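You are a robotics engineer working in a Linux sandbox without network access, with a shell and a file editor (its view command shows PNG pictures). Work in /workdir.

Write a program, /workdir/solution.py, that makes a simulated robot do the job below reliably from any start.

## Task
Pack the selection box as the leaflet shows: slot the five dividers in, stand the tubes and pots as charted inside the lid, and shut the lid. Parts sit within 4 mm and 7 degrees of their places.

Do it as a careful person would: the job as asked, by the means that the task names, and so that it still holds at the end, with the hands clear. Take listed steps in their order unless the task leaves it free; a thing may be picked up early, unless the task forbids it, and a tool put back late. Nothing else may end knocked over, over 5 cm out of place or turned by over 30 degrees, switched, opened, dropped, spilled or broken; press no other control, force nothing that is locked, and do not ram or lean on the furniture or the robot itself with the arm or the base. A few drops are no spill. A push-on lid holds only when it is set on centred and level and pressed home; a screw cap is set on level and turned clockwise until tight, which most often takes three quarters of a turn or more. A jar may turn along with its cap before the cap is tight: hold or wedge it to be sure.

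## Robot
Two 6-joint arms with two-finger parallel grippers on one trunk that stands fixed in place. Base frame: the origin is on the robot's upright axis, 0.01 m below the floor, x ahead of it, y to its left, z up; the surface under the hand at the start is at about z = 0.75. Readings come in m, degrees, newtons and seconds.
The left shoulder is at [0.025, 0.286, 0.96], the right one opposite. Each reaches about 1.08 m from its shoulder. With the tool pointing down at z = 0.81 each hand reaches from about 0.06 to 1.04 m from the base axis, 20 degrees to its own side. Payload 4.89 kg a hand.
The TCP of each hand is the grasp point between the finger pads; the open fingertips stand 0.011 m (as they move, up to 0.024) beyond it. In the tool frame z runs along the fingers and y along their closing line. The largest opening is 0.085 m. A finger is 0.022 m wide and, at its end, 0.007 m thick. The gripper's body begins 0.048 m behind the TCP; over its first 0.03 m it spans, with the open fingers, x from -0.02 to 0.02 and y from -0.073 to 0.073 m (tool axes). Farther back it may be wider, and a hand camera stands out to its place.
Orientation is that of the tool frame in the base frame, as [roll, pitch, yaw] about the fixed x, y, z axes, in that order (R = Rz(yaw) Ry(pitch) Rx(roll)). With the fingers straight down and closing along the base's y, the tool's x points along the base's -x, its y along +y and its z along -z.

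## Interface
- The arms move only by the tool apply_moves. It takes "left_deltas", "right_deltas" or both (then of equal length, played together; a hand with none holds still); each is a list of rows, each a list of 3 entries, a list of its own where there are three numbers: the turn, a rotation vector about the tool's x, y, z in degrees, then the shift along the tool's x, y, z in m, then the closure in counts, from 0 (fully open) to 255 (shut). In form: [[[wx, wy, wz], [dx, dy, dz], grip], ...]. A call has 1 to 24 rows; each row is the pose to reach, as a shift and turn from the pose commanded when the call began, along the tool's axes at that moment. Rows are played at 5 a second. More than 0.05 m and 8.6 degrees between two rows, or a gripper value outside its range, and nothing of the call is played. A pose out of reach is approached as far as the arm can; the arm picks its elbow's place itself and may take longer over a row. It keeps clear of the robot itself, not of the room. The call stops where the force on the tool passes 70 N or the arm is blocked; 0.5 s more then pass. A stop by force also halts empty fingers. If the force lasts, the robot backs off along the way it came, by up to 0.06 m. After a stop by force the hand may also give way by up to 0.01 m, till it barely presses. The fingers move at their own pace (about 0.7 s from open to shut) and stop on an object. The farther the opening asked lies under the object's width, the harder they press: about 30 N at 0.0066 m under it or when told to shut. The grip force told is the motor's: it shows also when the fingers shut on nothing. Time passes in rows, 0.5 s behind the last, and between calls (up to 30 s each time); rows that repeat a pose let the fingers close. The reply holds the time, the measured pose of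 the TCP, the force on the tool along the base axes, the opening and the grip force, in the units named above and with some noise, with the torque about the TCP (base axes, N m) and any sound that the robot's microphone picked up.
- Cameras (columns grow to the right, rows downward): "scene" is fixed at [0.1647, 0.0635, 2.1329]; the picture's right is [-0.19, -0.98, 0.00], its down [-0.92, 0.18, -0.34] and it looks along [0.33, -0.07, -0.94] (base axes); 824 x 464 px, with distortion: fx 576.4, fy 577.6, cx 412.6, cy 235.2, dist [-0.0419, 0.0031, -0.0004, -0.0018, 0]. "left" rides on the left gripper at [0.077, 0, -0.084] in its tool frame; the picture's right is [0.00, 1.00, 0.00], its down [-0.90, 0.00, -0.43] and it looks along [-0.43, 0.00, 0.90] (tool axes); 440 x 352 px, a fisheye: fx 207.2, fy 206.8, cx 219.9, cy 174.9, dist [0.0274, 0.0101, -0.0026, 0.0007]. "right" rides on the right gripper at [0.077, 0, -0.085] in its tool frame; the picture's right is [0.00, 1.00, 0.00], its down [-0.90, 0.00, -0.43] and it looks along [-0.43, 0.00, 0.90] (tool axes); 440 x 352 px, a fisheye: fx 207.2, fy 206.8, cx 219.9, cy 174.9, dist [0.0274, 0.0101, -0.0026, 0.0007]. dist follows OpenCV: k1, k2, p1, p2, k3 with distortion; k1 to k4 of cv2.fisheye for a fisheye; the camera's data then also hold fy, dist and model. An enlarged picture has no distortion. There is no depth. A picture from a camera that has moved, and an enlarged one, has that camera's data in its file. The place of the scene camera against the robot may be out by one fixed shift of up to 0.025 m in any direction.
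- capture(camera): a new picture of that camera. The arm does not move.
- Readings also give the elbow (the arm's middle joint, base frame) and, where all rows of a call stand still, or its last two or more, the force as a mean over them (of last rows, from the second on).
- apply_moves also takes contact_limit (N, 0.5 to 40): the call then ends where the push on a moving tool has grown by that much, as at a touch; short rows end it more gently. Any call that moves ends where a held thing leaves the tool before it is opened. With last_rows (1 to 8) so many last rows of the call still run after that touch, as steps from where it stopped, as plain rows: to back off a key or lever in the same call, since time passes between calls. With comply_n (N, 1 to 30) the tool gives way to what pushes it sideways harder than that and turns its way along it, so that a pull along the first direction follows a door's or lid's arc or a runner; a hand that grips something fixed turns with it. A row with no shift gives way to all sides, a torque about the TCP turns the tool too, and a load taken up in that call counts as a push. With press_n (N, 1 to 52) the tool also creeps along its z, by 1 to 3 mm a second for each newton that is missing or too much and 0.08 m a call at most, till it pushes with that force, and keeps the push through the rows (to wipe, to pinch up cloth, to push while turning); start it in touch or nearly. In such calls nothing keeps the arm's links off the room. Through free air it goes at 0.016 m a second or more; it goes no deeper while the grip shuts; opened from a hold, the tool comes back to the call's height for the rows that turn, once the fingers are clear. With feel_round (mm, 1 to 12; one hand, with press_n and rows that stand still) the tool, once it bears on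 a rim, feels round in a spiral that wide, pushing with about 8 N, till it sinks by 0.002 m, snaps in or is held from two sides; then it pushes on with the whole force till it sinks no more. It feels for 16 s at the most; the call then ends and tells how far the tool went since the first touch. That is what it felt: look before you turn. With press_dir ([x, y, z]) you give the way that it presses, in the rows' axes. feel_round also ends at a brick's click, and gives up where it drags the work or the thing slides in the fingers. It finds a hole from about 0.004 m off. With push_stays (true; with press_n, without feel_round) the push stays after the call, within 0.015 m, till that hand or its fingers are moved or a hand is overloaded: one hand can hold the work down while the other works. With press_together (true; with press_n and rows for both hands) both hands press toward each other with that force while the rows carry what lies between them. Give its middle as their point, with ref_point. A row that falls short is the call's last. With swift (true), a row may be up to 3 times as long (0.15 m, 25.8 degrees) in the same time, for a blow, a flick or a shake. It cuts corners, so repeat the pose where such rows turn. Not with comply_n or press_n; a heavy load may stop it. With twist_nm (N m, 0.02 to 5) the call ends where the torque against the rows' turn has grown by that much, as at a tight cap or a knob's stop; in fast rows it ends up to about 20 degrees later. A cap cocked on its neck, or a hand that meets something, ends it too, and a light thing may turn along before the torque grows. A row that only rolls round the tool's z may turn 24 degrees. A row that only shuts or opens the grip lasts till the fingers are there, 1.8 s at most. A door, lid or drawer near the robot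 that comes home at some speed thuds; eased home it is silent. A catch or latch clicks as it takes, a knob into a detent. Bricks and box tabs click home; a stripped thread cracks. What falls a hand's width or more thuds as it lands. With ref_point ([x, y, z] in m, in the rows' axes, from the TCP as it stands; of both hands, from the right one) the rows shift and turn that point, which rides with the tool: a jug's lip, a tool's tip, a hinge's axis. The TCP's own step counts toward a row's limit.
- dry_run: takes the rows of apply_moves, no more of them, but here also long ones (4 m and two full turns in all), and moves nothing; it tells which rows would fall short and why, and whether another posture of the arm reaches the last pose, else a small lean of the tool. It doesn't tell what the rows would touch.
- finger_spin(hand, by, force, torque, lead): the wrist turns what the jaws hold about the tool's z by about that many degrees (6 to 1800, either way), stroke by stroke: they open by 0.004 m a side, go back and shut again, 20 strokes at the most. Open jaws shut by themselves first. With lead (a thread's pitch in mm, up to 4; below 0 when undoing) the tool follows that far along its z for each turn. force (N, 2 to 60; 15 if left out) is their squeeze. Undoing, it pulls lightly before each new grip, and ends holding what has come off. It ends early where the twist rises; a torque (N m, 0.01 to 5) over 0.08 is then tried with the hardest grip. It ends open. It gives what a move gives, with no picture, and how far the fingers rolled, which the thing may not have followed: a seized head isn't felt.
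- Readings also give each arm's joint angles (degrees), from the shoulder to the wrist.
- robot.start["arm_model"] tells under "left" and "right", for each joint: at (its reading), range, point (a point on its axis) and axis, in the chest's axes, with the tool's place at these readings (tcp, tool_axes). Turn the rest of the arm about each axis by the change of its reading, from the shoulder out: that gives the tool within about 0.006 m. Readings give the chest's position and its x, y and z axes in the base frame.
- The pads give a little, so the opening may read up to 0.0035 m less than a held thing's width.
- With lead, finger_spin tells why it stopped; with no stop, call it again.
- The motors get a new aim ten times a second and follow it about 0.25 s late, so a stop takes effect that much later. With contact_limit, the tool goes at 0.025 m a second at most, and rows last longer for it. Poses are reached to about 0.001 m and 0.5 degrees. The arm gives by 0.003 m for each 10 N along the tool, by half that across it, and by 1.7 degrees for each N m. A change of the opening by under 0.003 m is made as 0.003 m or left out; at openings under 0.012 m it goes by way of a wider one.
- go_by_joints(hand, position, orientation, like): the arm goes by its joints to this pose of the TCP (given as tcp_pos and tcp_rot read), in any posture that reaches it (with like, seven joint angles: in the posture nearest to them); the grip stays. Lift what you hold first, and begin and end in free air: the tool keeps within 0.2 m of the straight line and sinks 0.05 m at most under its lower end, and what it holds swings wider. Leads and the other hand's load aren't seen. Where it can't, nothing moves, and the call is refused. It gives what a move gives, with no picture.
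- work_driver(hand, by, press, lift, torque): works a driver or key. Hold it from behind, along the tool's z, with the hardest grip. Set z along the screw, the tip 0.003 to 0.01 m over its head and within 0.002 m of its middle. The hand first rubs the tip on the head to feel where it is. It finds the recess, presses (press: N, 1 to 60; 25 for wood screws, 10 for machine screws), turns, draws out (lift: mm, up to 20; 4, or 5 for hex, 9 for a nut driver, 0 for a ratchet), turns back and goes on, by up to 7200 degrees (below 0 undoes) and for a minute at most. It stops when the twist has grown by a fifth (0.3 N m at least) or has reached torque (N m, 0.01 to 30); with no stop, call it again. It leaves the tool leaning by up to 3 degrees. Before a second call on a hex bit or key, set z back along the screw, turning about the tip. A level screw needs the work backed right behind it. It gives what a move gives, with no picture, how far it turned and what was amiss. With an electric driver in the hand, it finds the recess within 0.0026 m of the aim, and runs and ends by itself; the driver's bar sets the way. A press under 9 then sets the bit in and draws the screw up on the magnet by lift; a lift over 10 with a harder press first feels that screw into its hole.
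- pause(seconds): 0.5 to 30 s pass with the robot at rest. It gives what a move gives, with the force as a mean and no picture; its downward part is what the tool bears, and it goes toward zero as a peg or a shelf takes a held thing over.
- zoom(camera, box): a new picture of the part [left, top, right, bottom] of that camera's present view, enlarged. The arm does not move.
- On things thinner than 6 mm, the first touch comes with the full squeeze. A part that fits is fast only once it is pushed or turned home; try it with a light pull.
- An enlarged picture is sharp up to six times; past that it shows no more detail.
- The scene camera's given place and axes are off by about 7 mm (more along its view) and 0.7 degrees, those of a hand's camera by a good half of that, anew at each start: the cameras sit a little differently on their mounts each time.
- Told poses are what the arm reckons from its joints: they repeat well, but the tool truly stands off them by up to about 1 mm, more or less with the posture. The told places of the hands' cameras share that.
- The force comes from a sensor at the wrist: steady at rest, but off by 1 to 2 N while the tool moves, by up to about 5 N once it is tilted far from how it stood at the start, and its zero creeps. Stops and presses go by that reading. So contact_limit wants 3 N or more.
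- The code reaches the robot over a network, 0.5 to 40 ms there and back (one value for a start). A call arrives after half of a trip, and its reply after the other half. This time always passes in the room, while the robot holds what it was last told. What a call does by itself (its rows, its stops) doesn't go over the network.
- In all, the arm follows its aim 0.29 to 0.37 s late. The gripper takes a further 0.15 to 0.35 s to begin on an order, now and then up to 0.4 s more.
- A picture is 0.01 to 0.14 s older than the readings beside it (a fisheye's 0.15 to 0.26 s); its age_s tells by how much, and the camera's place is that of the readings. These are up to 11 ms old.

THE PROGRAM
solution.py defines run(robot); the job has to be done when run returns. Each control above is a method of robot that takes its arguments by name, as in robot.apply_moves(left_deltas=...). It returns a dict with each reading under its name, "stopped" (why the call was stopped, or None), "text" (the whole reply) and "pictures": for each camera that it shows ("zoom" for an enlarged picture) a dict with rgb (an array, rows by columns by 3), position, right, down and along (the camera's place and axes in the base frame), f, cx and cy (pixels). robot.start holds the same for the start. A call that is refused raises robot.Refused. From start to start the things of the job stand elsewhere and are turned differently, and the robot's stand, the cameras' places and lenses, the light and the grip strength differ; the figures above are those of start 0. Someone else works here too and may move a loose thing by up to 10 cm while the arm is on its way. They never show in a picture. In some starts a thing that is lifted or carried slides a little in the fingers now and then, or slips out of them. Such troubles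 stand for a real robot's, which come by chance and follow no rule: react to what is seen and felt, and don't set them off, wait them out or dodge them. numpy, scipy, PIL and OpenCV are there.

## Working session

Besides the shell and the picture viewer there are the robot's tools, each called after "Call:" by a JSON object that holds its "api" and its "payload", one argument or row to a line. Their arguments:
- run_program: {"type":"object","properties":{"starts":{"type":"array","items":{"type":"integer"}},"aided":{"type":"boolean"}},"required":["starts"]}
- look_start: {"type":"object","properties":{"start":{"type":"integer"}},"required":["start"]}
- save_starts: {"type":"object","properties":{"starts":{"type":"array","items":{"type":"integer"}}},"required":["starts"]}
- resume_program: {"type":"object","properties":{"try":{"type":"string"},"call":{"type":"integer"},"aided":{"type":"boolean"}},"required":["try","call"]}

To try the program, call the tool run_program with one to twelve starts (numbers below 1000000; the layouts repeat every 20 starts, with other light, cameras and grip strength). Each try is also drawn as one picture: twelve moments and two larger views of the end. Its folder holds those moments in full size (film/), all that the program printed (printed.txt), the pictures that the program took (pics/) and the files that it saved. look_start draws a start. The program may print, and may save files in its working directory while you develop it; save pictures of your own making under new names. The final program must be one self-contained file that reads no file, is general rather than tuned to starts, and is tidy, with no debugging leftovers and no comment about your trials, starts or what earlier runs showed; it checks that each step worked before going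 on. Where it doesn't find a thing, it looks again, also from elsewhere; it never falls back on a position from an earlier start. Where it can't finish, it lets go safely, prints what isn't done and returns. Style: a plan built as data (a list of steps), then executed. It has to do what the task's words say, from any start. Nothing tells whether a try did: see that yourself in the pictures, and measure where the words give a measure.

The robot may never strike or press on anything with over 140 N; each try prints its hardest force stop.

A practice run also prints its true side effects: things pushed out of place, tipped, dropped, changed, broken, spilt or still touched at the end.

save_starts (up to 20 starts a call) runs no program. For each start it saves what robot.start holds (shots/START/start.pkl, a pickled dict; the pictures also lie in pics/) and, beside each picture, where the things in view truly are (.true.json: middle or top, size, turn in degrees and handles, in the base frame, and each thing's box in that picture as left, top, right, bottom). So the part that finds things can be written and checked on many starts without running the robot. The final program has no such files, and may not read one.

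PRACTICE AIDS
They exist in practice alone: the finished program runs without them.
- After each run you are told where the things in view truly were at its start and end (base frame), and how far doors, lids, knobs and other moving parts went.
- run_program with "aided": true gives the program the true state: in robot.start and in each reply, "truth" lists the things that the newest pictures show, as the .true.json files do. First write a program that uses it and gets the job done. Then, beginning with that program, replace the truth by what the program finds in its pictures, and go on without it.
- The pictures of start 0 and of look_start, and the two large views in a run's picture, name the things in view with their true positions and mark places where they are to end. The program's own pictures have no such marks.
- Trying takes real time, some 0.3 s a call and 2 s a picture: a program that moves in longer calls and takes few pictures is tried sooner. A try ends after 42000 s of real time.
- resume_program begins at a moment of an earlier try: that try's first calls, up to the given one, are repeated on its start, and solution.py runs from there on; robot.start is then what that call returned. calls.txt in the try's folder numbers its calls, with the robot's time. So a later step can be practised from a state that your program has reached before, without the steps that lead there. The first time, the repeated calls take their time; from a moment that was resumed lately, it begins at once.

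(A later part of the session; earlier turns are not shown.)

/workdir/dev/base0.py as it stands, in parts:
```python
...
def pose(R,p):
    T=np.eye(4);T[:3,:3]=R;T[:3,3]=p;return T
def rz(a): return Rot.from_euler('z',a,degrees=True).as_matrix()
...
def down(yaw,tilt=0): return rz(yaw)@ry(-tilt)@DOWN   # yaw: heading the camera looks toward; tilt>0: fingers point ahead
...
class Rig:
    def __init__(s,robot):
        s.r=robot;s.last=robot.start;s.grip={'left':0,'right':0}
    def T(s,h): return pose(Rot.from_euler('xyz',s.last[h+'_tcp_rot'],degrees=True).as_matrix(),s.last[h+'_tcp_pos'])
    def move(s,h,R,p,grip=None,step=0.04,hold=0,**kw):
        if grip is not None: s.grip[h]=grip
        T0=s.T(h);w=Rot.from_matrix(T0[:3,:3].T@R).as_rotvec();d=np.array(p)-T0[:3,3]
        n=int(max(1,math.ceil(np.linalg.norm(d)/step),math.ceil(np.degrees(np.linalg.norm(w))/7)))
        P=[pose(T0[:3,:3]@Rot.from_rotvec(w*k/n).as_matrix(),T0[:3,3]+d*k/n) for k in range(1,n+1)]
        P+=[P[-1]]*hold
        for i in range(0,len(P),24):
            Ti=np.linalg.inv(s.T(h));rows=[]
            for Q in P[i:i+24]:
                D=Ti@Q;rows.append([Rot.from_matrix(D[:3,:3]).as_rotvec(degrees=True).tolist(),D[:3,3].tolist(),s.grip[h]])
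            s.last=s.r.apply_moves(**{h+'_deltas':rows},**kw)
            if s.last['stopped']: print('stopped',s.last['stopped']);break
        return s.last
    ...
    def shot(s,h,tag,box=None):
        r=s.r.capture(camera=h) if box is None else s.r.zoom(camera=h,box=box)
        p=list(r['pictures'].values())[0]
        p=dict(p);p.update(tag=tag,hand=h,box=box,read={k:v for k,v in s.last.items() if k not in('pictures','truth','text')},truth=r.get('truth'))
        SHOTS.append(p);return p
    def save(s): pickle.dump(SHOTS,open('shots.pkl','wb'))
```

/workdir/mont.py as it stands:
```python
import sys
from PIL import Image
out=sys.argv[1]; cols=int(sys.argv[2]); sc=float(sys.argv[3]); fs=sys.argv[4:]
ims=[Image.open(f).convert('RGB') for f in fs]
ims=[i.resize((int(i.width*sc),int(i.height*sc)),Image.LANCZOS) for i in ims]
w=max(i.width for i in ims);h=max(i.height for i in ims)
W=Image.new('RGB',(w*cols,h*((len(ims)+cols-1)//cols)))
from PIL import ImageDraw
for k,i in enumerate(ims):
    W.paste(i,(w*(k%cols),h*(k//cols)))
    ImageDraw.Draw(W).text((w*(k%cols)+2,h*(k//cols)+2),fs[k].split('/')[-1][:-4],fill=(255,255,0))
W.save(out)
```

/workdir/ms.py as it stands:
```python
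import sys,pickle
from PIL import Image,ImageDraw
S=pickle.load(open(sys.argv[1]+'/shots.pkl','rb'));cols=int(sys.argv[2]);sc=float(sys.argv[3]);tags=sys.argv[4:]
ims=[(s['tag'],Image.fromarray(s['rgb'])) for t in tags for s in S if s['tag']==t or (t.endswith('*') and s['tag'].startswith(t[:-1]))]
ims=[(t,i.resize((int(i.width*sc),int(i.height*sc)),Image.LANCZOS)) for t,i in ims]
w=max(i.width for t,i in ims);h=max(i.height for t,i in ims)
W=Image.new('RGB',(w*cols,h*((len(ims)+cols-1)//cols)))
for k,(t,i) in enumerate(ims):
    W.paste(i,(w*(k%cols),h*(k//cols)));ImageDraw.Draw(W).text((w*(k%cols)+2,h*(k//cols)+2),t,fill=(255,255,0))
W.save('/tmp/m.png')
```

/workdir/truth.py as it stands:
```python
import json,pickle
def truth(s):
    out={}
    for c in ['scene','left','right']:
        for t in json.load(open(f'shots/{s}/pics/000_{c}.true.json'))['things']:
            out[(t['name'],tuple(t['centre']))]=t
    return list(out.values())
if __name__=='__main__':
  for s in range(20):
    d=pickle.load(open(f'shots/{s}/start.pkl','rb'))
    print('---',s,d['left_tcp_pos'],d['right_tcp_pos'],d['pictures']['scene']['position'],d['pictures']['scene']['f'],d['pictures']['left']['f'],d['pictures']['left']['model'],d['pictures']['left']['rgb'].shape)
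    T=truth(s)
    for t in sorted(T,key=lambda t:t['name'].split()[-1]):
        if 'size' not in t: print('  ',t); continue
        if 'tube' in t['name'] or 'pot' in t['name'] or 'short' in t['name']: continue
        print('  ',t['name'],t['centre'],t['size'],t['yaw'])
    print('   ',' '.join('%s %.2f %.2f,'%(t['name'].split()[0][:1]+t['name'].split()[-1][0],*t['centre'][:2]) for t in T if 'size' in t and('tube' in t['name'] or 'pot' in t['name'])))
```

View /tmp/m.png

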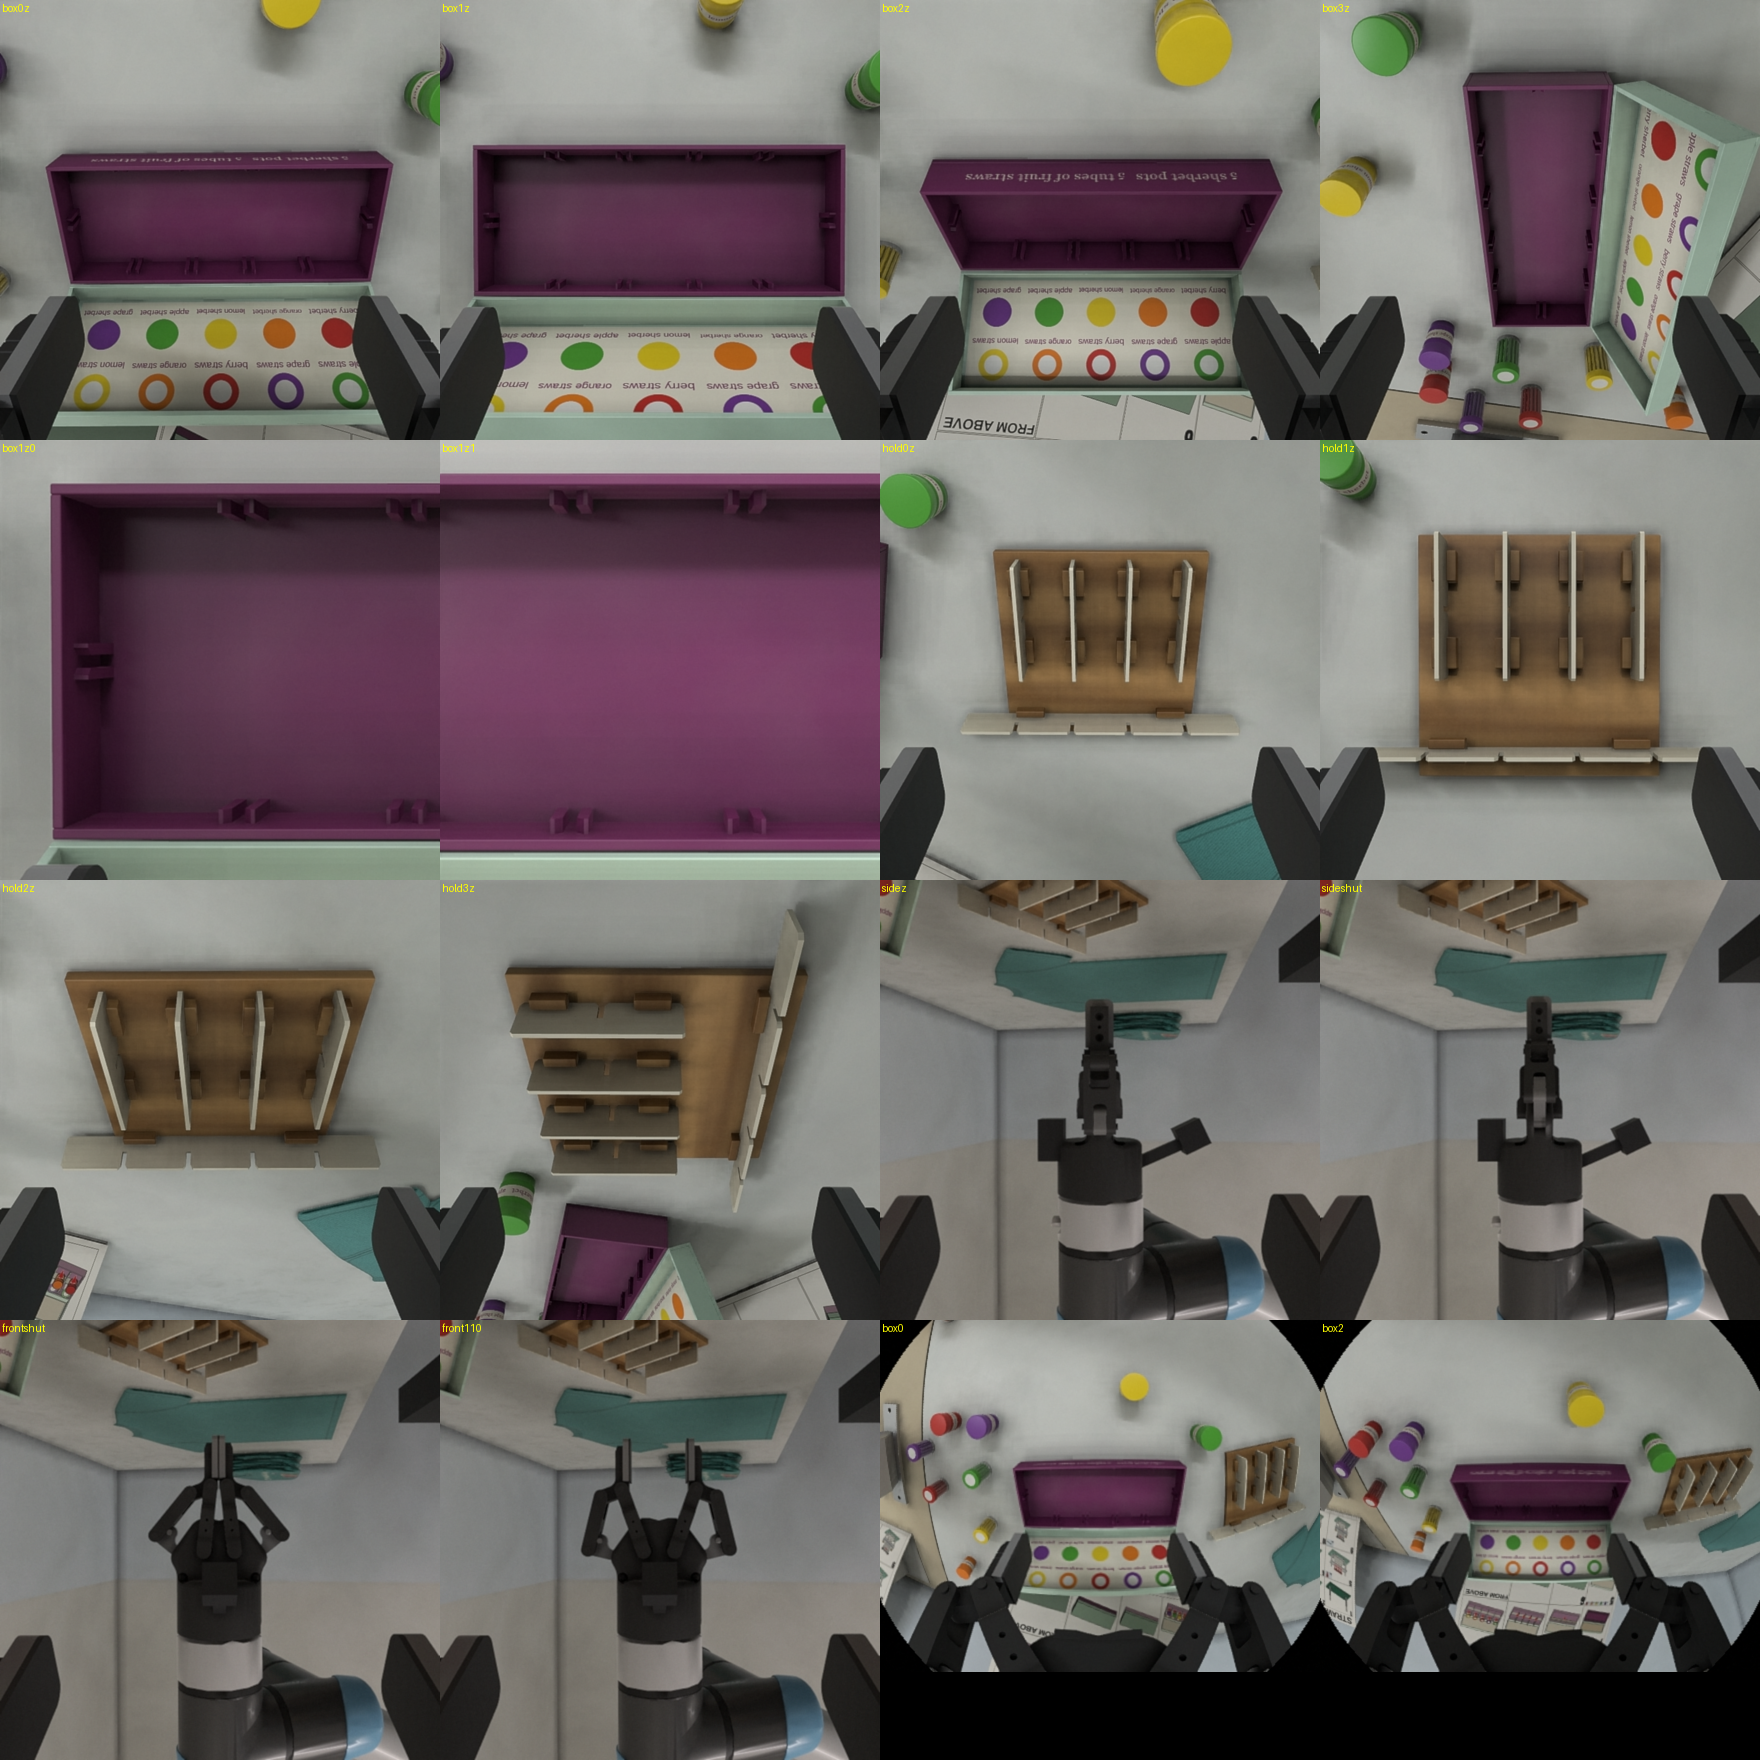

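```bash
cd /workdir; python3 ms.py runs/004_start0 4 1 fing0 fing110 fing160 fing255 fingz0 fingz110 fingz160 fingz255; python3 -c "
import pickle,numpy as np
from scipy.spatial.transform import Rotation as Rot
S=pickle.load(open('runs/004_start0/shots.pkl','rb'))
np.set_printoptions(precision=4,suppress=True,linewidth=200)
for s in S[::2]:
    h=s['hand'];R=Rot.from_euler('xyz',s['read'][h+'_tcp_rot'],degrees=True).as_matrix();p=np.array(s['read'][h+'_tcp_pos'])
    C=np.c_[s['right'],s['down'],s['along']]
    print(s['tag'],R.T@(s['position']-p),Rot.from_matrix(R.T@C).as_euler('xyz',degrees=True).round(2),s['f'],s['cx'],s['cy'],s['rgb'].shape)
for s in S[3::4]: print(s['box'],s['f'],s['cx'],s['cy'],s['rgb'].shape,s['along'])
"
```

```text
start [ 0.0755  0.0003 -0.0854] [-25.52   0.05  89.98] 207.2 219.9 174.9 (352, 440, 3)
fing0 [ 0.0755  0.0003 -0.0854] [-25.54   0.06  89.98] 207.2 219.9 174.9 (352, 440, 3)
fing60 [ 0.0755  0.0004 -0.0855] [-25.54   0.06  89.98] 207.2 219.9 174.9 (352, 440, 3)
fing110 [ 0.0755  0.0003 -0.0855] [-25.54   0.06  89.98] 207.2 219.9 174.9 (352, 440, 3)
fing160 [ 0.0755  0.0003 -0.0855] [-25.54   0.06  89.98] 207.2 219.9 174.9 (352, 440, 3)
fing200 [ 0.0755  0.0003 -0.0855] [-25.54   0.06  89.98] 207.2 219.9 174.9 (352, 440, 3)
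fing255 [ 0.0755  0.0003 -0.0855] [-25.54   0.06  89.98] 207.2 219.9 174.9 (352, 440, 3)
box0 [ 0.0758  0.0005 -0.0853] [-25.57   0.01  89.93] 207.2 219.9 174.9 (352, 440, 3)
box1 [ 0.0757  0.0002 -0.0853] [-25.53   0.06  90.  ] 207.2 219.9 174.9 (352, 440, 3)
box1z0 [ 0.0758  0.0003 -0.0853] [-25.54   0.06  90.  ] 1051.0 489.8 219.2 (440, 440, 3)
box1z2 [ 0.0759  0.0002 -0.0852] [-25.55   0.06  90.  ] 1051.0 -51.5 219.2 (440, 440, 3)
box2z [ 0.0758  0.0004 -0.0849] [-25.55   0.02  90.02] 389.3 219.6 219.6 (440, 440, 3)
box3z [ 0.0756  0.0005 -0.0852] [-25.43   0.12  89.97] 389.3 219.6 219.6 (440, 440, 3)
box4z [ 0.0757  0.0004 -0.0856] [-25.57  -0.01  89.96] 389.3 219.6 219.6 (440, 440, 3)
box5z [ 0.0755  0.0006 -0.0851] [-25.55  -0.12  90.  ] 389.3 219.6 219.6 (440, 440, 3)
hold0z [ 0.0756  0.0005 -0.0852] [-25.59   0.05  89.99] 446.5 219.6 219.6 (440, 440, 3)
hold1z [ 0.0759  0.0005 -0.0855] [-25.58   0.03  89.98] 446.5 219.6 219.6 (440, 440, 3)
hold2z [ 0.0756  0.0003 -0.0854] [-25.56   0.05  89.96] 446.5 219.6 219.6 (440, 440, 3)
hold3z [ 0.0756  0.0004 -0.0852] [-25.47   0.03  90.05] 446.5 219.6 219.6 (440, 440, 3)
sidez [ 0.0773 -0.0013 -0.0841] [-25.53   0.02  89.96] 446.5 219.6 219.6 (440, 440, 3)
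frontshut [ 0.0772 -0.0012 -0.0842] [-25.5   -0.07  89.96] 446.5 219.6 219.6 (440, 440, 3)
[100, 130, 340, 340] 264.7 219.6 100.8 (440, 440, 3) [ 0.4311  0.0011 -0.9023]
[160, 170, 280, 290] 667.7 219.4 16.5 (440, 440, 3) [ 0.4311  0.0012 -0.9024]
[160, 170, 280, 290] 667.7 219.4 16.5 (440, 440, 3) [ 0.4311  0.0011 -0.9023]
[120, 75, 320, 275] 389.3 219.6 219.6 (440, 440, 3) [ 0.3926  0.183  -0.9013]
[180, 135, 260, 215] 1111.7 219.1 219.5 (440, 440, 3) [ 0.0088  0.0034 -1.    ]
None 207.2 219.9 174.9 (352, 440, 3) [ 0.2416 -0.5239 -0.8169]
None 207.2 219.9 174.9 (352, 440, 3) [-0.2456  0.5286 -0.8126]
None 207.2 219.9 174.9 (352, 440, 3) [ 0.0075  0.0092 -0.9999]
None 207.2 219.9 174.9 (352, 440, 3) [ 0.4611 -0.5437 -0.7012]
[130, 85, 310, 265] 446.5 219.6 219.6 (440, 440, 3) [0.0026 1.     0.0001]
```

View /tmp/m.png

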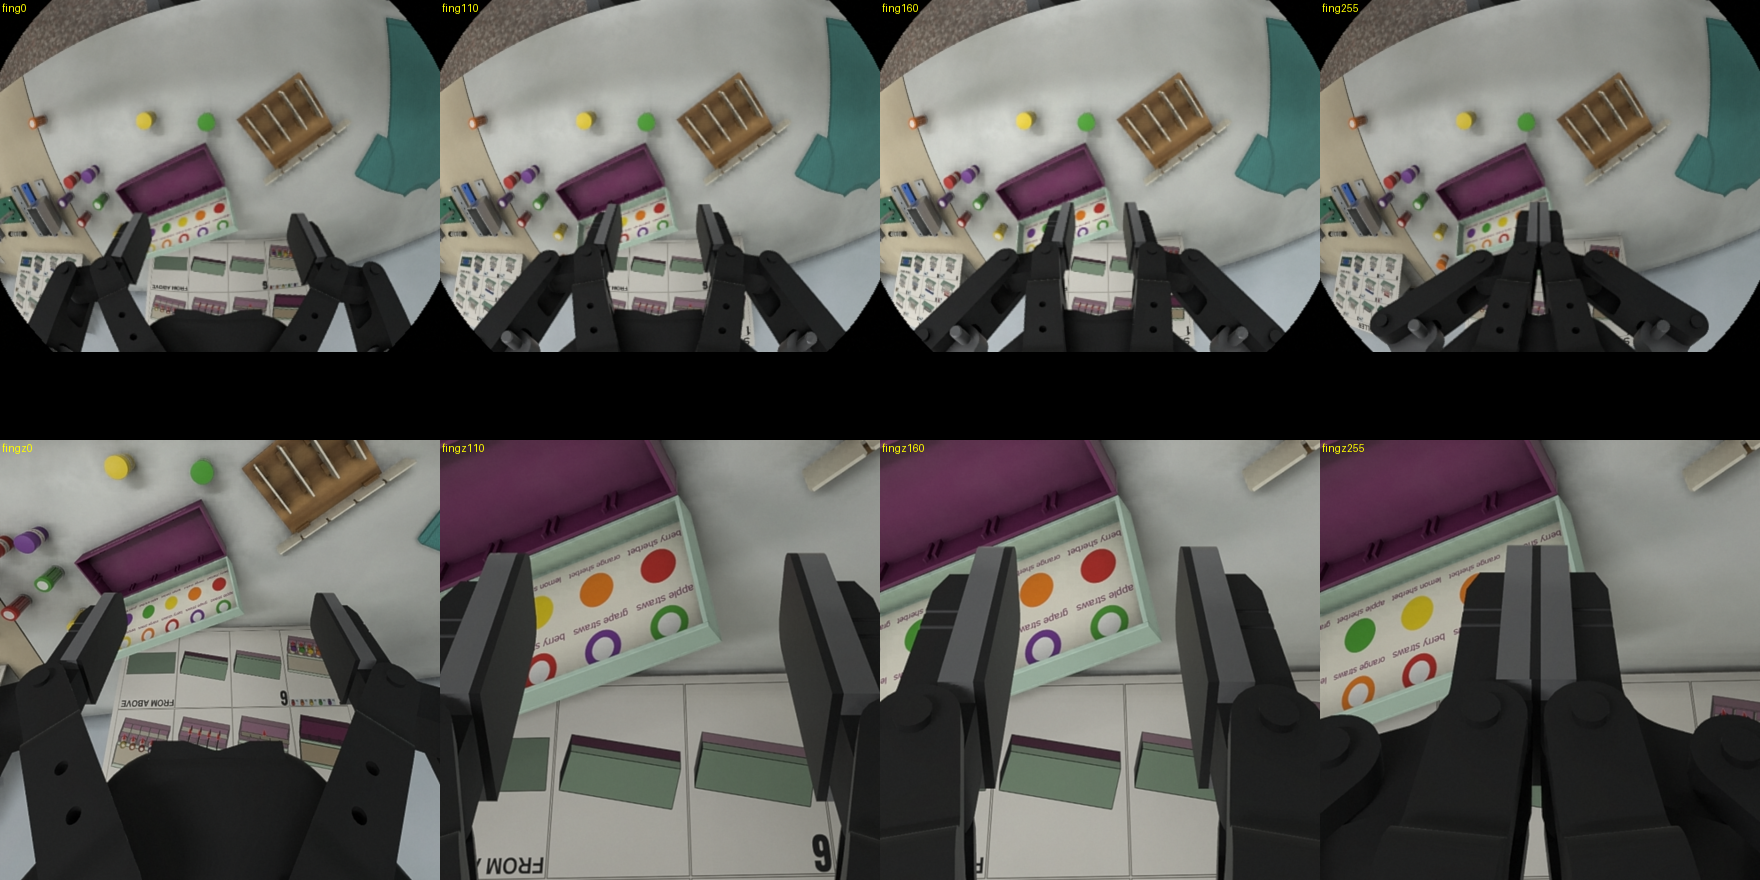

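```bash
cd /workdir
python3 -c "
import pickle,numpy as np,cv2
np.set_printoptions(precision=3,suppress=True,linewidth=200)
S={s['tag']:s for s in pickle.load(open('runs/004_start0/shots.pkl','rb'))}
for t,(y,x) in dict(box1z=(130,220),box1z0=(20,100),box1z1=(15,220),hold0z=(50,220),hold1z=(50,220),box0=(50,200)).items():
    c=S[t]['rgb'][y-8:y+8,x-20:x+20].reshape(-1,3);print(t,c.mean(0),c.mean(0)/c.mean(),c.std(0))
print(S['box1z1']['rgb'][28:52,200:240].mean(1).T.round())
for s in range(20):
    d=pickle.load(open(f'shots/{s}/start.pkl','rb'))
    o=[]
    for h in ('left','right'):
        im=d['pictures'][h]['rgb'];hsv=cv2.cvtColor(im,cv2.COLOR_RGB2HSV);m=(hsv[...,1]<40)&(hsv[...,2]>80);m[:40]=0;m[200:]=0
        c=np.median(im[m],0);o+=[c,(im[...,1].astype(float)-cv2.medianBlur(im[...,1],5))[m].std().round(1)]
    print(s,*o,d['pictures']['left']['dist'][0],d['pictures']['right']['cx'])
"
python3 mont.py /tmp/m.png 4 1 shots/{1,4,5,7,8,11}/pics/000_{left,right}.png
```

```text
box1z [148.769 149.088 146.188] [1.005 1.007 0.988] [3.163 3.239 3.07 ]
box1z0 [167.447 168.577 164.341] [1.004 1.011 0.985] [3.068 3.256 2.887]
box1z1 [182.62  182.225 179.506] [1.006 1.004 0.989] [2.567 2.453 2.402]
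hold0z [160.042 162.43  156.484] [1.002 1.017 0.98 ] [2.72  2.586 2.756]
hold1z [167.73  170.011 164.709] [1.001 1.015 0.983] [1.999 1.959 1.902]
box0 [178.588 180.892 175.322] [1.002 1.015 0.983] [2.393 2.442 2.737]
[[179. 178. 175. 177. 184. 155. 130. 139. 134. 133. 134. 134. 134. 134. 133. 120.  96.  79.  75.  74.  72.  70.  70.  71.]
 [178. 178. 174. 174. 174. 129.  87.  88.  80.  78.  78.  78.  78.  78.  78.  68.  50.  39.  39.  39.  37.  35.  35.  37.]
 [176. 175. 172. 173. 178. 144. 113. 120. 115. 114. 114. 114. 114. 114. 114. 102.  78.  62.  59.  58.  56.  54.  54.  55.]]
0 [160. 161. 155.] 3.2 [135. 129. 121.] 1.0 0.0274 219.9
1 [151. 155. 146.] 2.3 [165. 165. 153.] 4.0 0.0274 219.9
2 [162. 160. 158.] 4.3 [124. 126. 120.] 2.5 0.0274 219.9
3 [136. 135. 128.] 1.7 [131. 131. 128.] 2.4 0.0274 219.9
4 [199. 194. 189.] 1.7 [195. 197. 187.] 5.7 0.0274 219.9
5 [127. 135. 131.] 6.5 [136. 135. 128.] 4.9 0.0274 219.9
6 [140. 140. 136.] 4.4 [149. 148. 140.] 4.6 0.0274 219.9
7 [165. 161. 151.] 1.2 [131. 120. 113.] 3.8 0.0274 219.9
8 [161. 165. 156.] 1.8 [155. 157. 149.] 2.4 0.0274 219.9
9 [161. 170. 166.] 4.4 [144. 156. 147.] 4.2 0.0274 219.9
10 [183. 179. 167.] 3.9 [174. 172. 161.] 5.5 0.0274 219.9
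11 [148. 151. 147.] 2.0 [149. 150. 142.] 2.8 0.0274 219.9
12 [158. 156. 148.] 4.5 [156. 157. 156.] 3.9 0.0274 219.9
13 [148. 151. 150.] 3.0 [143. 137. 129.] 6.1 0.0274 219.9
14 [149. 149. 142.] 2.6 [155. 154. 145.] 4.9 0.0274 219.9
15 [189. 188. 180.] 2.7 [160. 160. 151.] 4.8 0.0274 219.9
16 [176. 172. 157.] 1.6 [167. 171. 156.] 3.5 0.0274 219.9
17 [167. 176. 174.] 6.6 [152. 151. 144.] 4.5 0.0274 219.9
18 [155. 160. 160.] 2.8 [166. 165. 163.] 2.8 0.0274 219.9
19 [164. 162. 145.] 1.8 [112. 109.  97.] 1.9 0.0274 219.9
```

View /tmp/m.png

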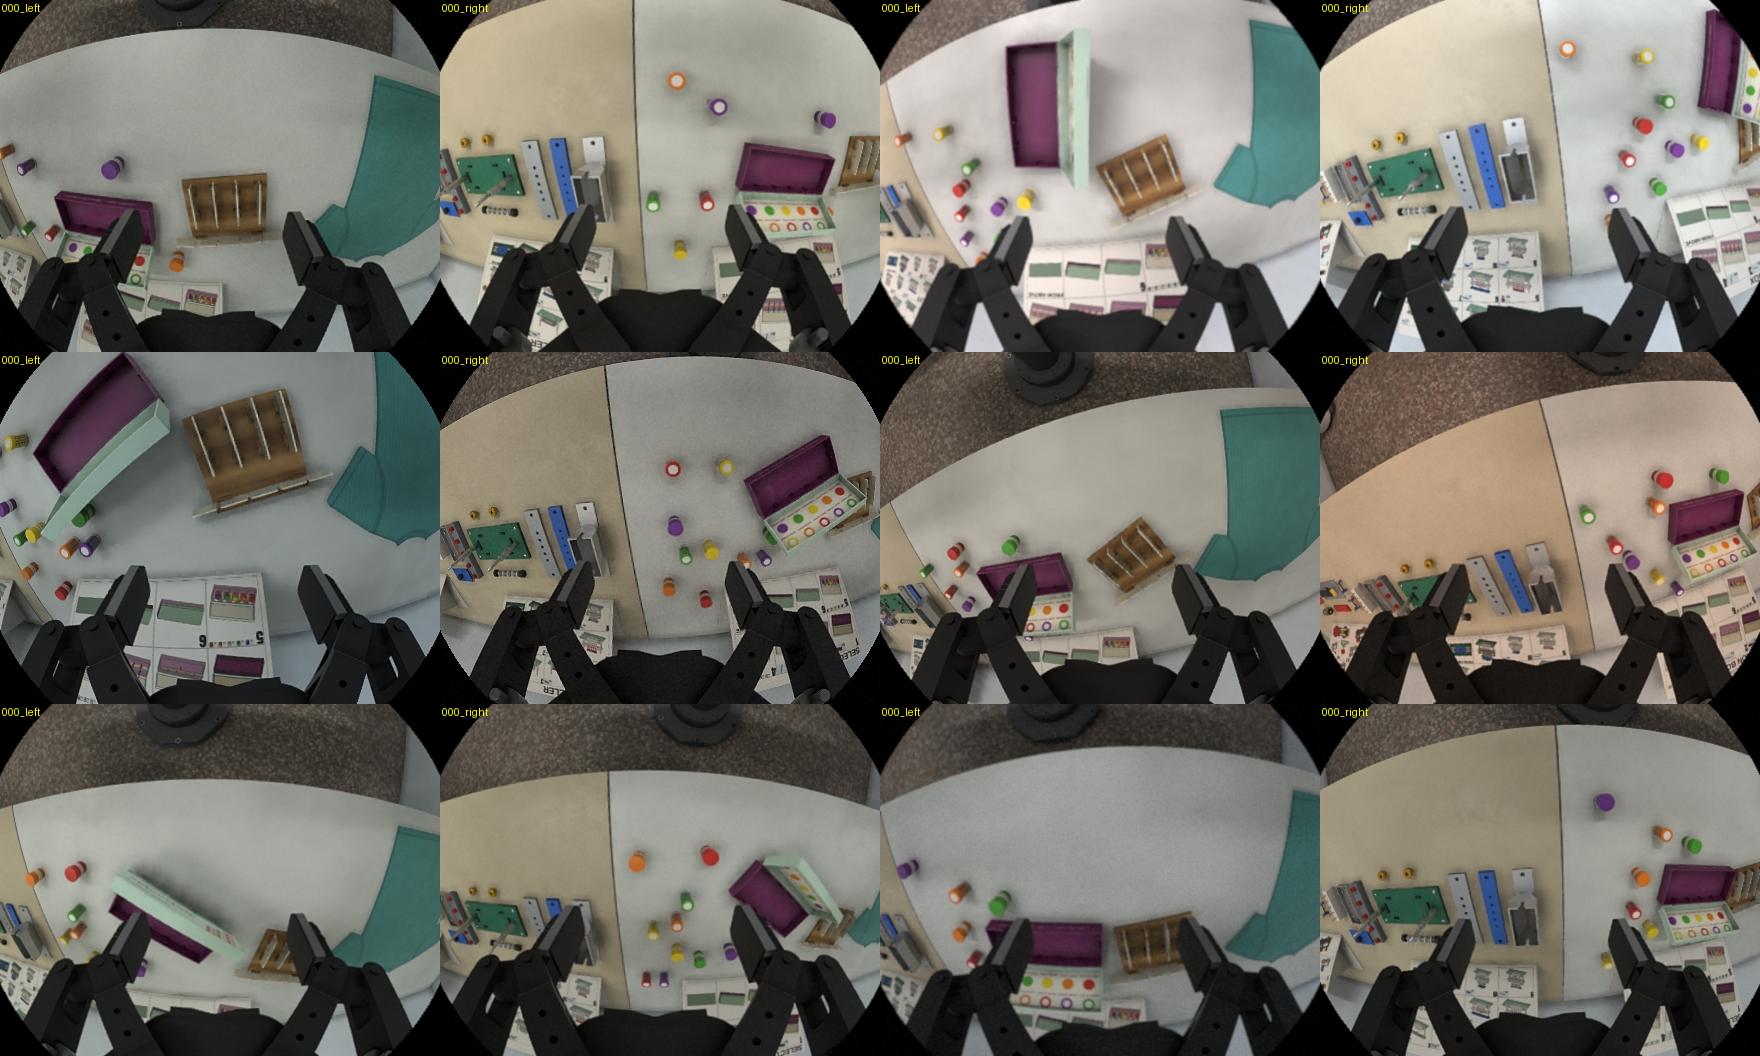

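```bash
cd /workdir; cat > dev/vis0.py <<'E'
from base0 import *
from scipy.optimize import least_squares
np.set_printoptions(precision=4,suppress=True,linewidth=200)
def twist(v): return pose(Rot.from_rotvec(v[3:]).as_matrix(),v[:3])
def apply(T,P): return np.asarray(P)@T[:3,:3].T+T[:3,3]
def flat(x,y,z,yaw): return pose(rz(yaw),[x,y,z])
class View:
    def __init__(s,p):
        s.p=p;s.rgb=p['rgb'].astype(np.float32)
        s.told=pose(Rot.from_matrix(np.c_[p['right'],p['down'],p['along']]).as_matrix(),p['position']);s.T=s.told
        s.f=np.array([p['f'],p.get('fy',p['f'])]);s.c=np.array([p['cx'],p['cy']]);s.fish=p.get('model')=='fisheye'
    def project(s,P,T=None):
        T=s.T if T is None else T
        Q=(np.asarray(P)-T[:3,3])@T[:3,:3]
        if s.fish:
            r=np.hypot(Q[...,0],Q[...,1])+1e-12;t=np.arctan2(r,Q[...,2]);k=s.p['dist']
            return Q[...,:2]*(t*(1+k[0]*t**2+k[1]*t**4+k[2]*t**6+k[3]*t**8)/r)[...,None]*s.f+s.c
        return Q[...,:2]/np.maximum(Q[...,2:],1e-3)*s.f+s.c
    def sample(s,uv):
        uv=uv.astype(np.float32);return cv2.remap(s.rgb,uv[...,0],uv[...,1],cv2.INTER_LINEAR,borderValue=0)
    def ortho(s,T,xr,yr,res):
        X,Y=np.meshgrid(np.arange(xr[0],xr[1],res),np.arange(yr[0],yr[1],res))
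        return s.sample(s.project(apply(T,np.stack([X,Y,0*X],-1))))
def hsv(c): return cv2.cvtColor(np.ascontiguousarray(c,np.float32),cv2.COLOR_RGB2HSV)
def plum(c):
    h=hsv(c);return (abs(h[...,0]-322)<22)&(h[...,1]>.25)&(h[...,2]>20)
def wood(c):
    h=hsv(c);return (abs(h[...,0]-32)<14)&(h[...,1]>.33)&(h[...,2]>20)
def cuboid_outline(lo,hi,eye,step):
    lo,hi=np.array(lo),np.array(hi);P=[];D=[]
    for a in range(3):
        b,c=(a+1)%3,(a+2)%3
        for sb in(0,1):
            for sc in(0,1):
                vb=eye[b]>hi[b] if sb else eye[b]<lo[b];vc=eye[c]>hi[c] if sc else eye[c]<lo[c]
                if vb==vc: continue
                n=max(1,int((hi[a]-lo[a])/step));p=np.zeros((n,3));p[:,a]=(np.arange(n)+.5)/n;p[:,b]=sb;p[:,c]=sc
                P.append(p);D.append(np.tile(np.eye(3)[a],(n,1)))
    return np.vstack(P),np.vstack(D)
def find_edges(v,uv,n,member,reach):
    s=np.arange(-reach-6,reach+7.);t=n[:,::-1]*[1,-1]
    xy=uv[:,None]+s[None,:,None]*n[:,None]
    prof=sum(v.sample(xy+k*t[:,None]) for k in(-1.5,0,1.5))/3
    m=member(prof).astype(np.float32);o=(1-m)*(prof.max(-1)>75)
    sc=np.minimum(cv2.filter2D(m,-1,np.array([[1,1,1,0,0,0,0,0,0]])/3.),cv2.filter2D(o,-1,np.array([[0,0,0,0,0,0,1,1,1]])/3.))
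    sc=sc+.1*cv2.filter2D(m,-1,np.array([[1,0,-1.]]))
    b=(sc-.1*abs(s)/reach)[:,6:-6].argmax(1)+6;i=np.arange(len(uv));ok=sc[i,b]>.9
    g=np.linalg.norm(np.diff(prof,axis=1)*[.55,.75,.35],axis=-1)
    w=b[:,None]+np.arange(-2,2);k=w[i,g[i[:,None],w].argmax(1)]
    a,bb,c=[np.log(g[i,k+d]+2) for d in(-1,0,1)];off=np.clip(.5*(a-c)/np.minimum(a-2*bb+c,-1e-3),-1,1)
    return s[k]+.5+off,ok
def measure(v,T,lo,hi,member,reach,step=.004):
    lo,hi=np.array(lo),np.array(hi)
    U,D=cuboid_outline(lo,hi,apply(np.linalg.inv(T),v.T[:3,3]),step);P=lo+U*(hi-lo)
    uv=v.project(apply(T,P));t=v.project(apply(T,P+1e-4*D))-uv;L=np.linalg.norm(t,axis=1,keepdims=True);n=(t/L)[:,::-1]*[1,-1]
    n*=np.sign(((uv-v.project(apply(T,P*.99+.01*(lo+hi)/2)))*n).sum(1))[:,None]
    d,ok=find_edges(v,uv,n,member,reach)
    return U[ok],(uv+d[:,None]*n)[ok],n[ok]
E
cat > dev/t1.py <<'E'
from vis0 import *
import sys
S=pickle.load(open('../runs/004_start0/shots.pkl','rb'))
for sel in ('z','f'):
  V=[View(s) for s in S if s['tag'][:3] in('box','hol') and ('z' in s['tag'])==(sel=='z')]
  for free in(0,1):
    x=np.r_[np.zeros(6),.678,.041,.75,-65,.546,.303,.75,-50,.238,.097,.032,.16,.16,.008];x0=x.copy()
    def obj(v,x):
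        b=v.p['tag'][0]=='b';d=x[14:17] if b else x[17:20]
        return flat(*(x[6:10] if b else x[10:14])),np.array([-d[0]/2,-d[1]/2,0]),np.array([d[0]/2,d[1]/2,d[2]]),(plum if b else wood)
    for reach in(16,5,3):
        M=[]
        for v in V:
            v.T=v.told@twist(x[:6]);M.append(measure(v,*obj(v,x),reach))
        def res(x,split=False):
            r=[]
            for v,(U,uv,n) in zip(V,M):
                T,lo,hi,_=obj(v,x);r.append(((v.project(apply(T,lo+U*(hi-lo)),v.told@twist(x[:6]))-uv)*n).sum(1))
            return r if split else np.concatenate(r+[(x[14:]-x0[14:])*(10 if free else 1e6)])
        x=least_squares(res,x,loss='soft_l1',f_scale=.3,x_scale='jac').x
    print(sel,'mount mm',x[:3]*1e3,'deg',np.degrees(x[3:6]),'\n',x[6:])
    print(' '.join('%s %d %.2f %.2f,'%(v.p['tag'],len(r),np.median(abs(r)),np.median(r)) for v,r in zip(V,res(x,1))))
    if sel=='z' and free:
      pickle.dump(x,open('x0.pkl','wb'))
      for v,(U,uv,n) in zip(V,M):
        T,lo,hi,_=obj(v,x)
        d=least_squares(lambda d:((v.project(apply(T@flat(*d),lo+U*(hi-lo)),v.told@twist(x[:6]))-uv)*n).sum(1),np.zeros(4),loss='soft_l1',f_scale=.3,x_scale='jac')
        print(v.p['tag'],(d.x*[1e3,1e3,1e3,1]).round(2),np.median(abs(d.fun)).round(2))
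E
cd dev; python3 t1.py
```

```text
z mount mm [ 0.1524 -5.4272 -0.8659] deg [-0.5994 -0.0909  0.4467] 
 [  0.6781   0.0415   0.7496 -65.1883   0.5461   0.3041   0.7493 -50.4731   0.238    0.097    0.032    0.16     0.16     0.008 ]
box0z 182 0.09 -0.02, box1z 166 0.39 -0.35, box1z0 76 0.71 -0.63, box1z1 56 0.87 -0.87, box1z2 76 0.64 -0.61, box2z 182 0.45 0.33, box3z 145 0.19 -0.05, box4z 182 0.08 0.01, box5z 150 0.19 -0.14, hold0z 110 0.28 0.10, hold1z 133 0.21 0.10, hold2z 107 0.36 0.35, hold3z 104 0.45 0.39,
z mount mm [ 0.1277 -4.4586  0.9967] deg [-0.4072 -0.0885  0.3091] 
 [  0.6781   0.0415   0.7497 -65.0681   0.5458   0.3039   0.7507 -50.4031   0.2368   0.097    0.0313   0.1596   0.1589   0.0057]
box0z 180 0.36 -0.05, box1z 166 0.26 0.05, box1z0 76 0.08 0.03, box1z1 56 0.34 -0.15, box1z2 76 0.17 -0.17, box2z 180 0.25 0.18, box3z 144 0.19 0.14, box4z 180 0.15 -0.08, box5z 151 0.16 0.06, hold0z 112 0.39 0.14, hold1z 136 0.27 0.01, hold2z 114 0.19 -0.00, hold3z 103 0.33 -0.08,
box0z [ 0.08  0.25  0.26 -0.  ] 0.07
box1z [ 0.24 -0.14 -0.05 -0.02] 0.05
box1z0 [-0.   -0.01 -0.04 -0.01] 0.06
box1z1 [-78836.76     -7.96    -21.49     -0.01] 0.02
box1z2 [-0.04 -0.02  0.08  0.02] 0.04
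box2z [-0.03  0.22 -0.43 -0.11] 0.09
box3z [-0.42  0.09 -0.35  0.08] 0.08
box4z [ 0.08 -0.01  0.38 -0.04] 0.09
box5z [-0.1  -0.17 -0.21  0.08] 0.06
hold0z [ 0.3   0.49 -0.13 -0.23] 0.24
hold1z [-0.08  0.09  0.12  0.08] 0.27
hold2z [ 0.    0.1   0.03 -0.04] 0.12
hold3z [-0.38 -0.2   0.19  0.05] 0.17
f mount mm [ 0.2268 -5.8831 -1.9669] deg [-0.8163  0.0148  0.2344] 
 [  0.6781   0.0416   0.7488 -64.9906   0.5459   0.304    0.7495 -50.2303   0.238    0.097    0.032    0.16     0.16     0.008 ]
box0 180 0.15 -0.05, box1 166 0.25 -0.14, box2 176 0.11 0.09, box3 151 0.17 0.13, box4 180 0.16 0.12, box5 180 0.17 0.03, hold0 114 0.19 -0.10, hold1 141 0.18 -0.16, hold2 106 0.14 0.05, hold3 115 0.14 0.02,
f mount mm [-0.2885 -4.5866  8.6484] deg [-0.5726  0.0845  0.1379] 
 [  0.6782   0.0414   0.7497 -64.8647   0.5461   0.3038   0.7537 -50.1412   0.2304   0.0939   0.03     0.1584   0.1577  -0.0019]
box0 174 0.15 -0.03, box1 159 0.26 -0.11, box2 170 0.08 0.03, box3 144 0.16 0.08, box4 174 0.10 0.00, box5 174 0.17 -0.02, hold0 113 0.11 0.04, hold1 140 0.16 0.05, hold2 115 0.39 -0.10, hold3 112 0.13 -0.07,
```

```bash
cd /workdir; python3 - <<'E'
s=open('dev/base0.py').read()
s=s.replace("s.grip={'left':0,'right':0}","s.grip={'left':0,'right':0};s.cmd={h:s.T(h) for h in s.grip}")
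s=s.replace("T0=s.T(h);w=","T0=s.cmd[h];w=").replace("Ti=np.linalg.inv(s.T(h))","Ti=np.linalg.inv(s.cmd[h])")
s=s.replace("            if s.last['stopped']: print('stopped',s.last['stopped']);break","            s.cmd[h]=Q\n            if s.last['stopped']: print('stopped',s.last['stopped']);s.cmd[h]=s.T(h);break")
s+='''    def pause(s,t=.5): s.last=s.r.pause(seconds=t);return s.last
    def err(s,h):
        T=s.T(h);return ((T[:3,3]-s.cmd[h][:3,3])*1e3).round(1).tolist(),Rot.from_matrix(T[:3,:3]@s.cmd[h][:3,:3].T).as_rotvec(degrees=True).round(2).tolist()
'''
open('dev/base0.py','w').write(s)
E
cat > dev/e2.py <<'E'
def run(robot):
    g=Rig(robot);tr={t['name']:t for t in robot.start['truth']}
    b=tr['selection box'];c=np.array(b['centre']);yaw=b['yaw']+90;zt=b['foot_top_z'][0]
    log=open('log.txt','w')
    def look(h,c,yaw,tilt,dist,tag,half,off=(0,0,0)):
        R=down(yaw,tilt);cam=c-dist*R@np.array([-.43,0,.903])+off;p=cam-R@np.array([.077,0,-.084])
        r=g.move(h,R,p);e0=g.err(h);g.pause();e1=g.err(h);g.pause(1);print(tag,e0,e1,g.err(h),file=log)
        g.shot(h,tag+'z',[220-half,175-half,220+half,175+half])
    look('left',c,yaw,0,.3,'box0',100)
    look('left',c,yaw,-25,.25,'box1',100)
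    for i,bx in enumerate(([115,125,215,225],[170,125,270,225],[225,125,325,225])): g.shot('left','box1z%d'%i,bx)
    look('left',c,yaw,-25,.38,'box6',100,rz(yaw)@[0,.08,0])
    look('left',c,yaw,-25,.38,'box7',100,rz(yaw)@[-.12,-.08,0])
    look('left',c,yaw,-25,.38,'box8',100,rz(yaw)@[-.12,.08,0])
    look('left',c,yaw,25,.3,'box2',100)
    lid=c+rz(yaw)@[.07,0,.06]
    look('left',lid,yaw,25,.3,'box9',100)
    look('left',lid,yaw-90,10,.33,'box3',100)
    look('left',lid,yaw-130,20,.33,'boxa',100)
    look('left',c,yaw,0,.35,'box4',100)
    look('left',c,yaw+90,10,.33,'box5',100)
    l=tr['long divider'];y=l['yaw']+90;c=np.array(l['centre'])-rz(y)@np.array([.06,0,0])
    look('left',c,y,0,.35,'hold0',90)
    look('left',c,y,-25,.28,'hold1',90,rz(y)@[.03,0,0])
    look('left',c,y,25,.28,'hold2',90)
    look('left',c,y-90,20,.28,'hold3',90)
    look('left',c,y-90,-25,.28,'hold4',90,rz(y)@[.06,0,0])
    look('left',np.array([1.0,.15,.87]),0,20,.45,'leaf0',110)
    look('left',np.array([1.0,.15,.87]),-25,30,.45,'leaf1',110)
    look('left',np.array([1.0,.15,.87]),0,50,.45,'leaf2',110)
    p=np.array(tr['yellow sherbet pot']['centre'])
    look('left',p,0,-25,.2,'pot0',30)
    look('left',p,0,35,.2,'pot1',40)
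    g.move('left',down(0),[.45,.08,zt+.1],grip=255)
    for gr in (255,160,0):
        g.move('left',down(0),[.45,.08,zt+.03],grip=gr,hold=6);g.pause()
        r=g.move('left',down(0),[.45,.08,zt+.005],step=.0012,contact_limit=5);r=g.pause();print(gr,r['left_tcp_pos'],r['left_ft_force'],file=log)
    g.move('left',down(0),[.45,.08,zt+.2]);g.pause(1);print(g.err('left'),file=log)
    g.move('left',down(0),[.45,.4,zt+.3])
    p=np.array(tr['orange straw tube']['centre'])
    look('right',p,0,-25,.2,'tube0',30)
    look('right',p,0,35,.2,'tube1',40)
    g.save();log.close()
E
cat dev/base0.py dev/e2.py > solution.py
```

```text
(no output)
```

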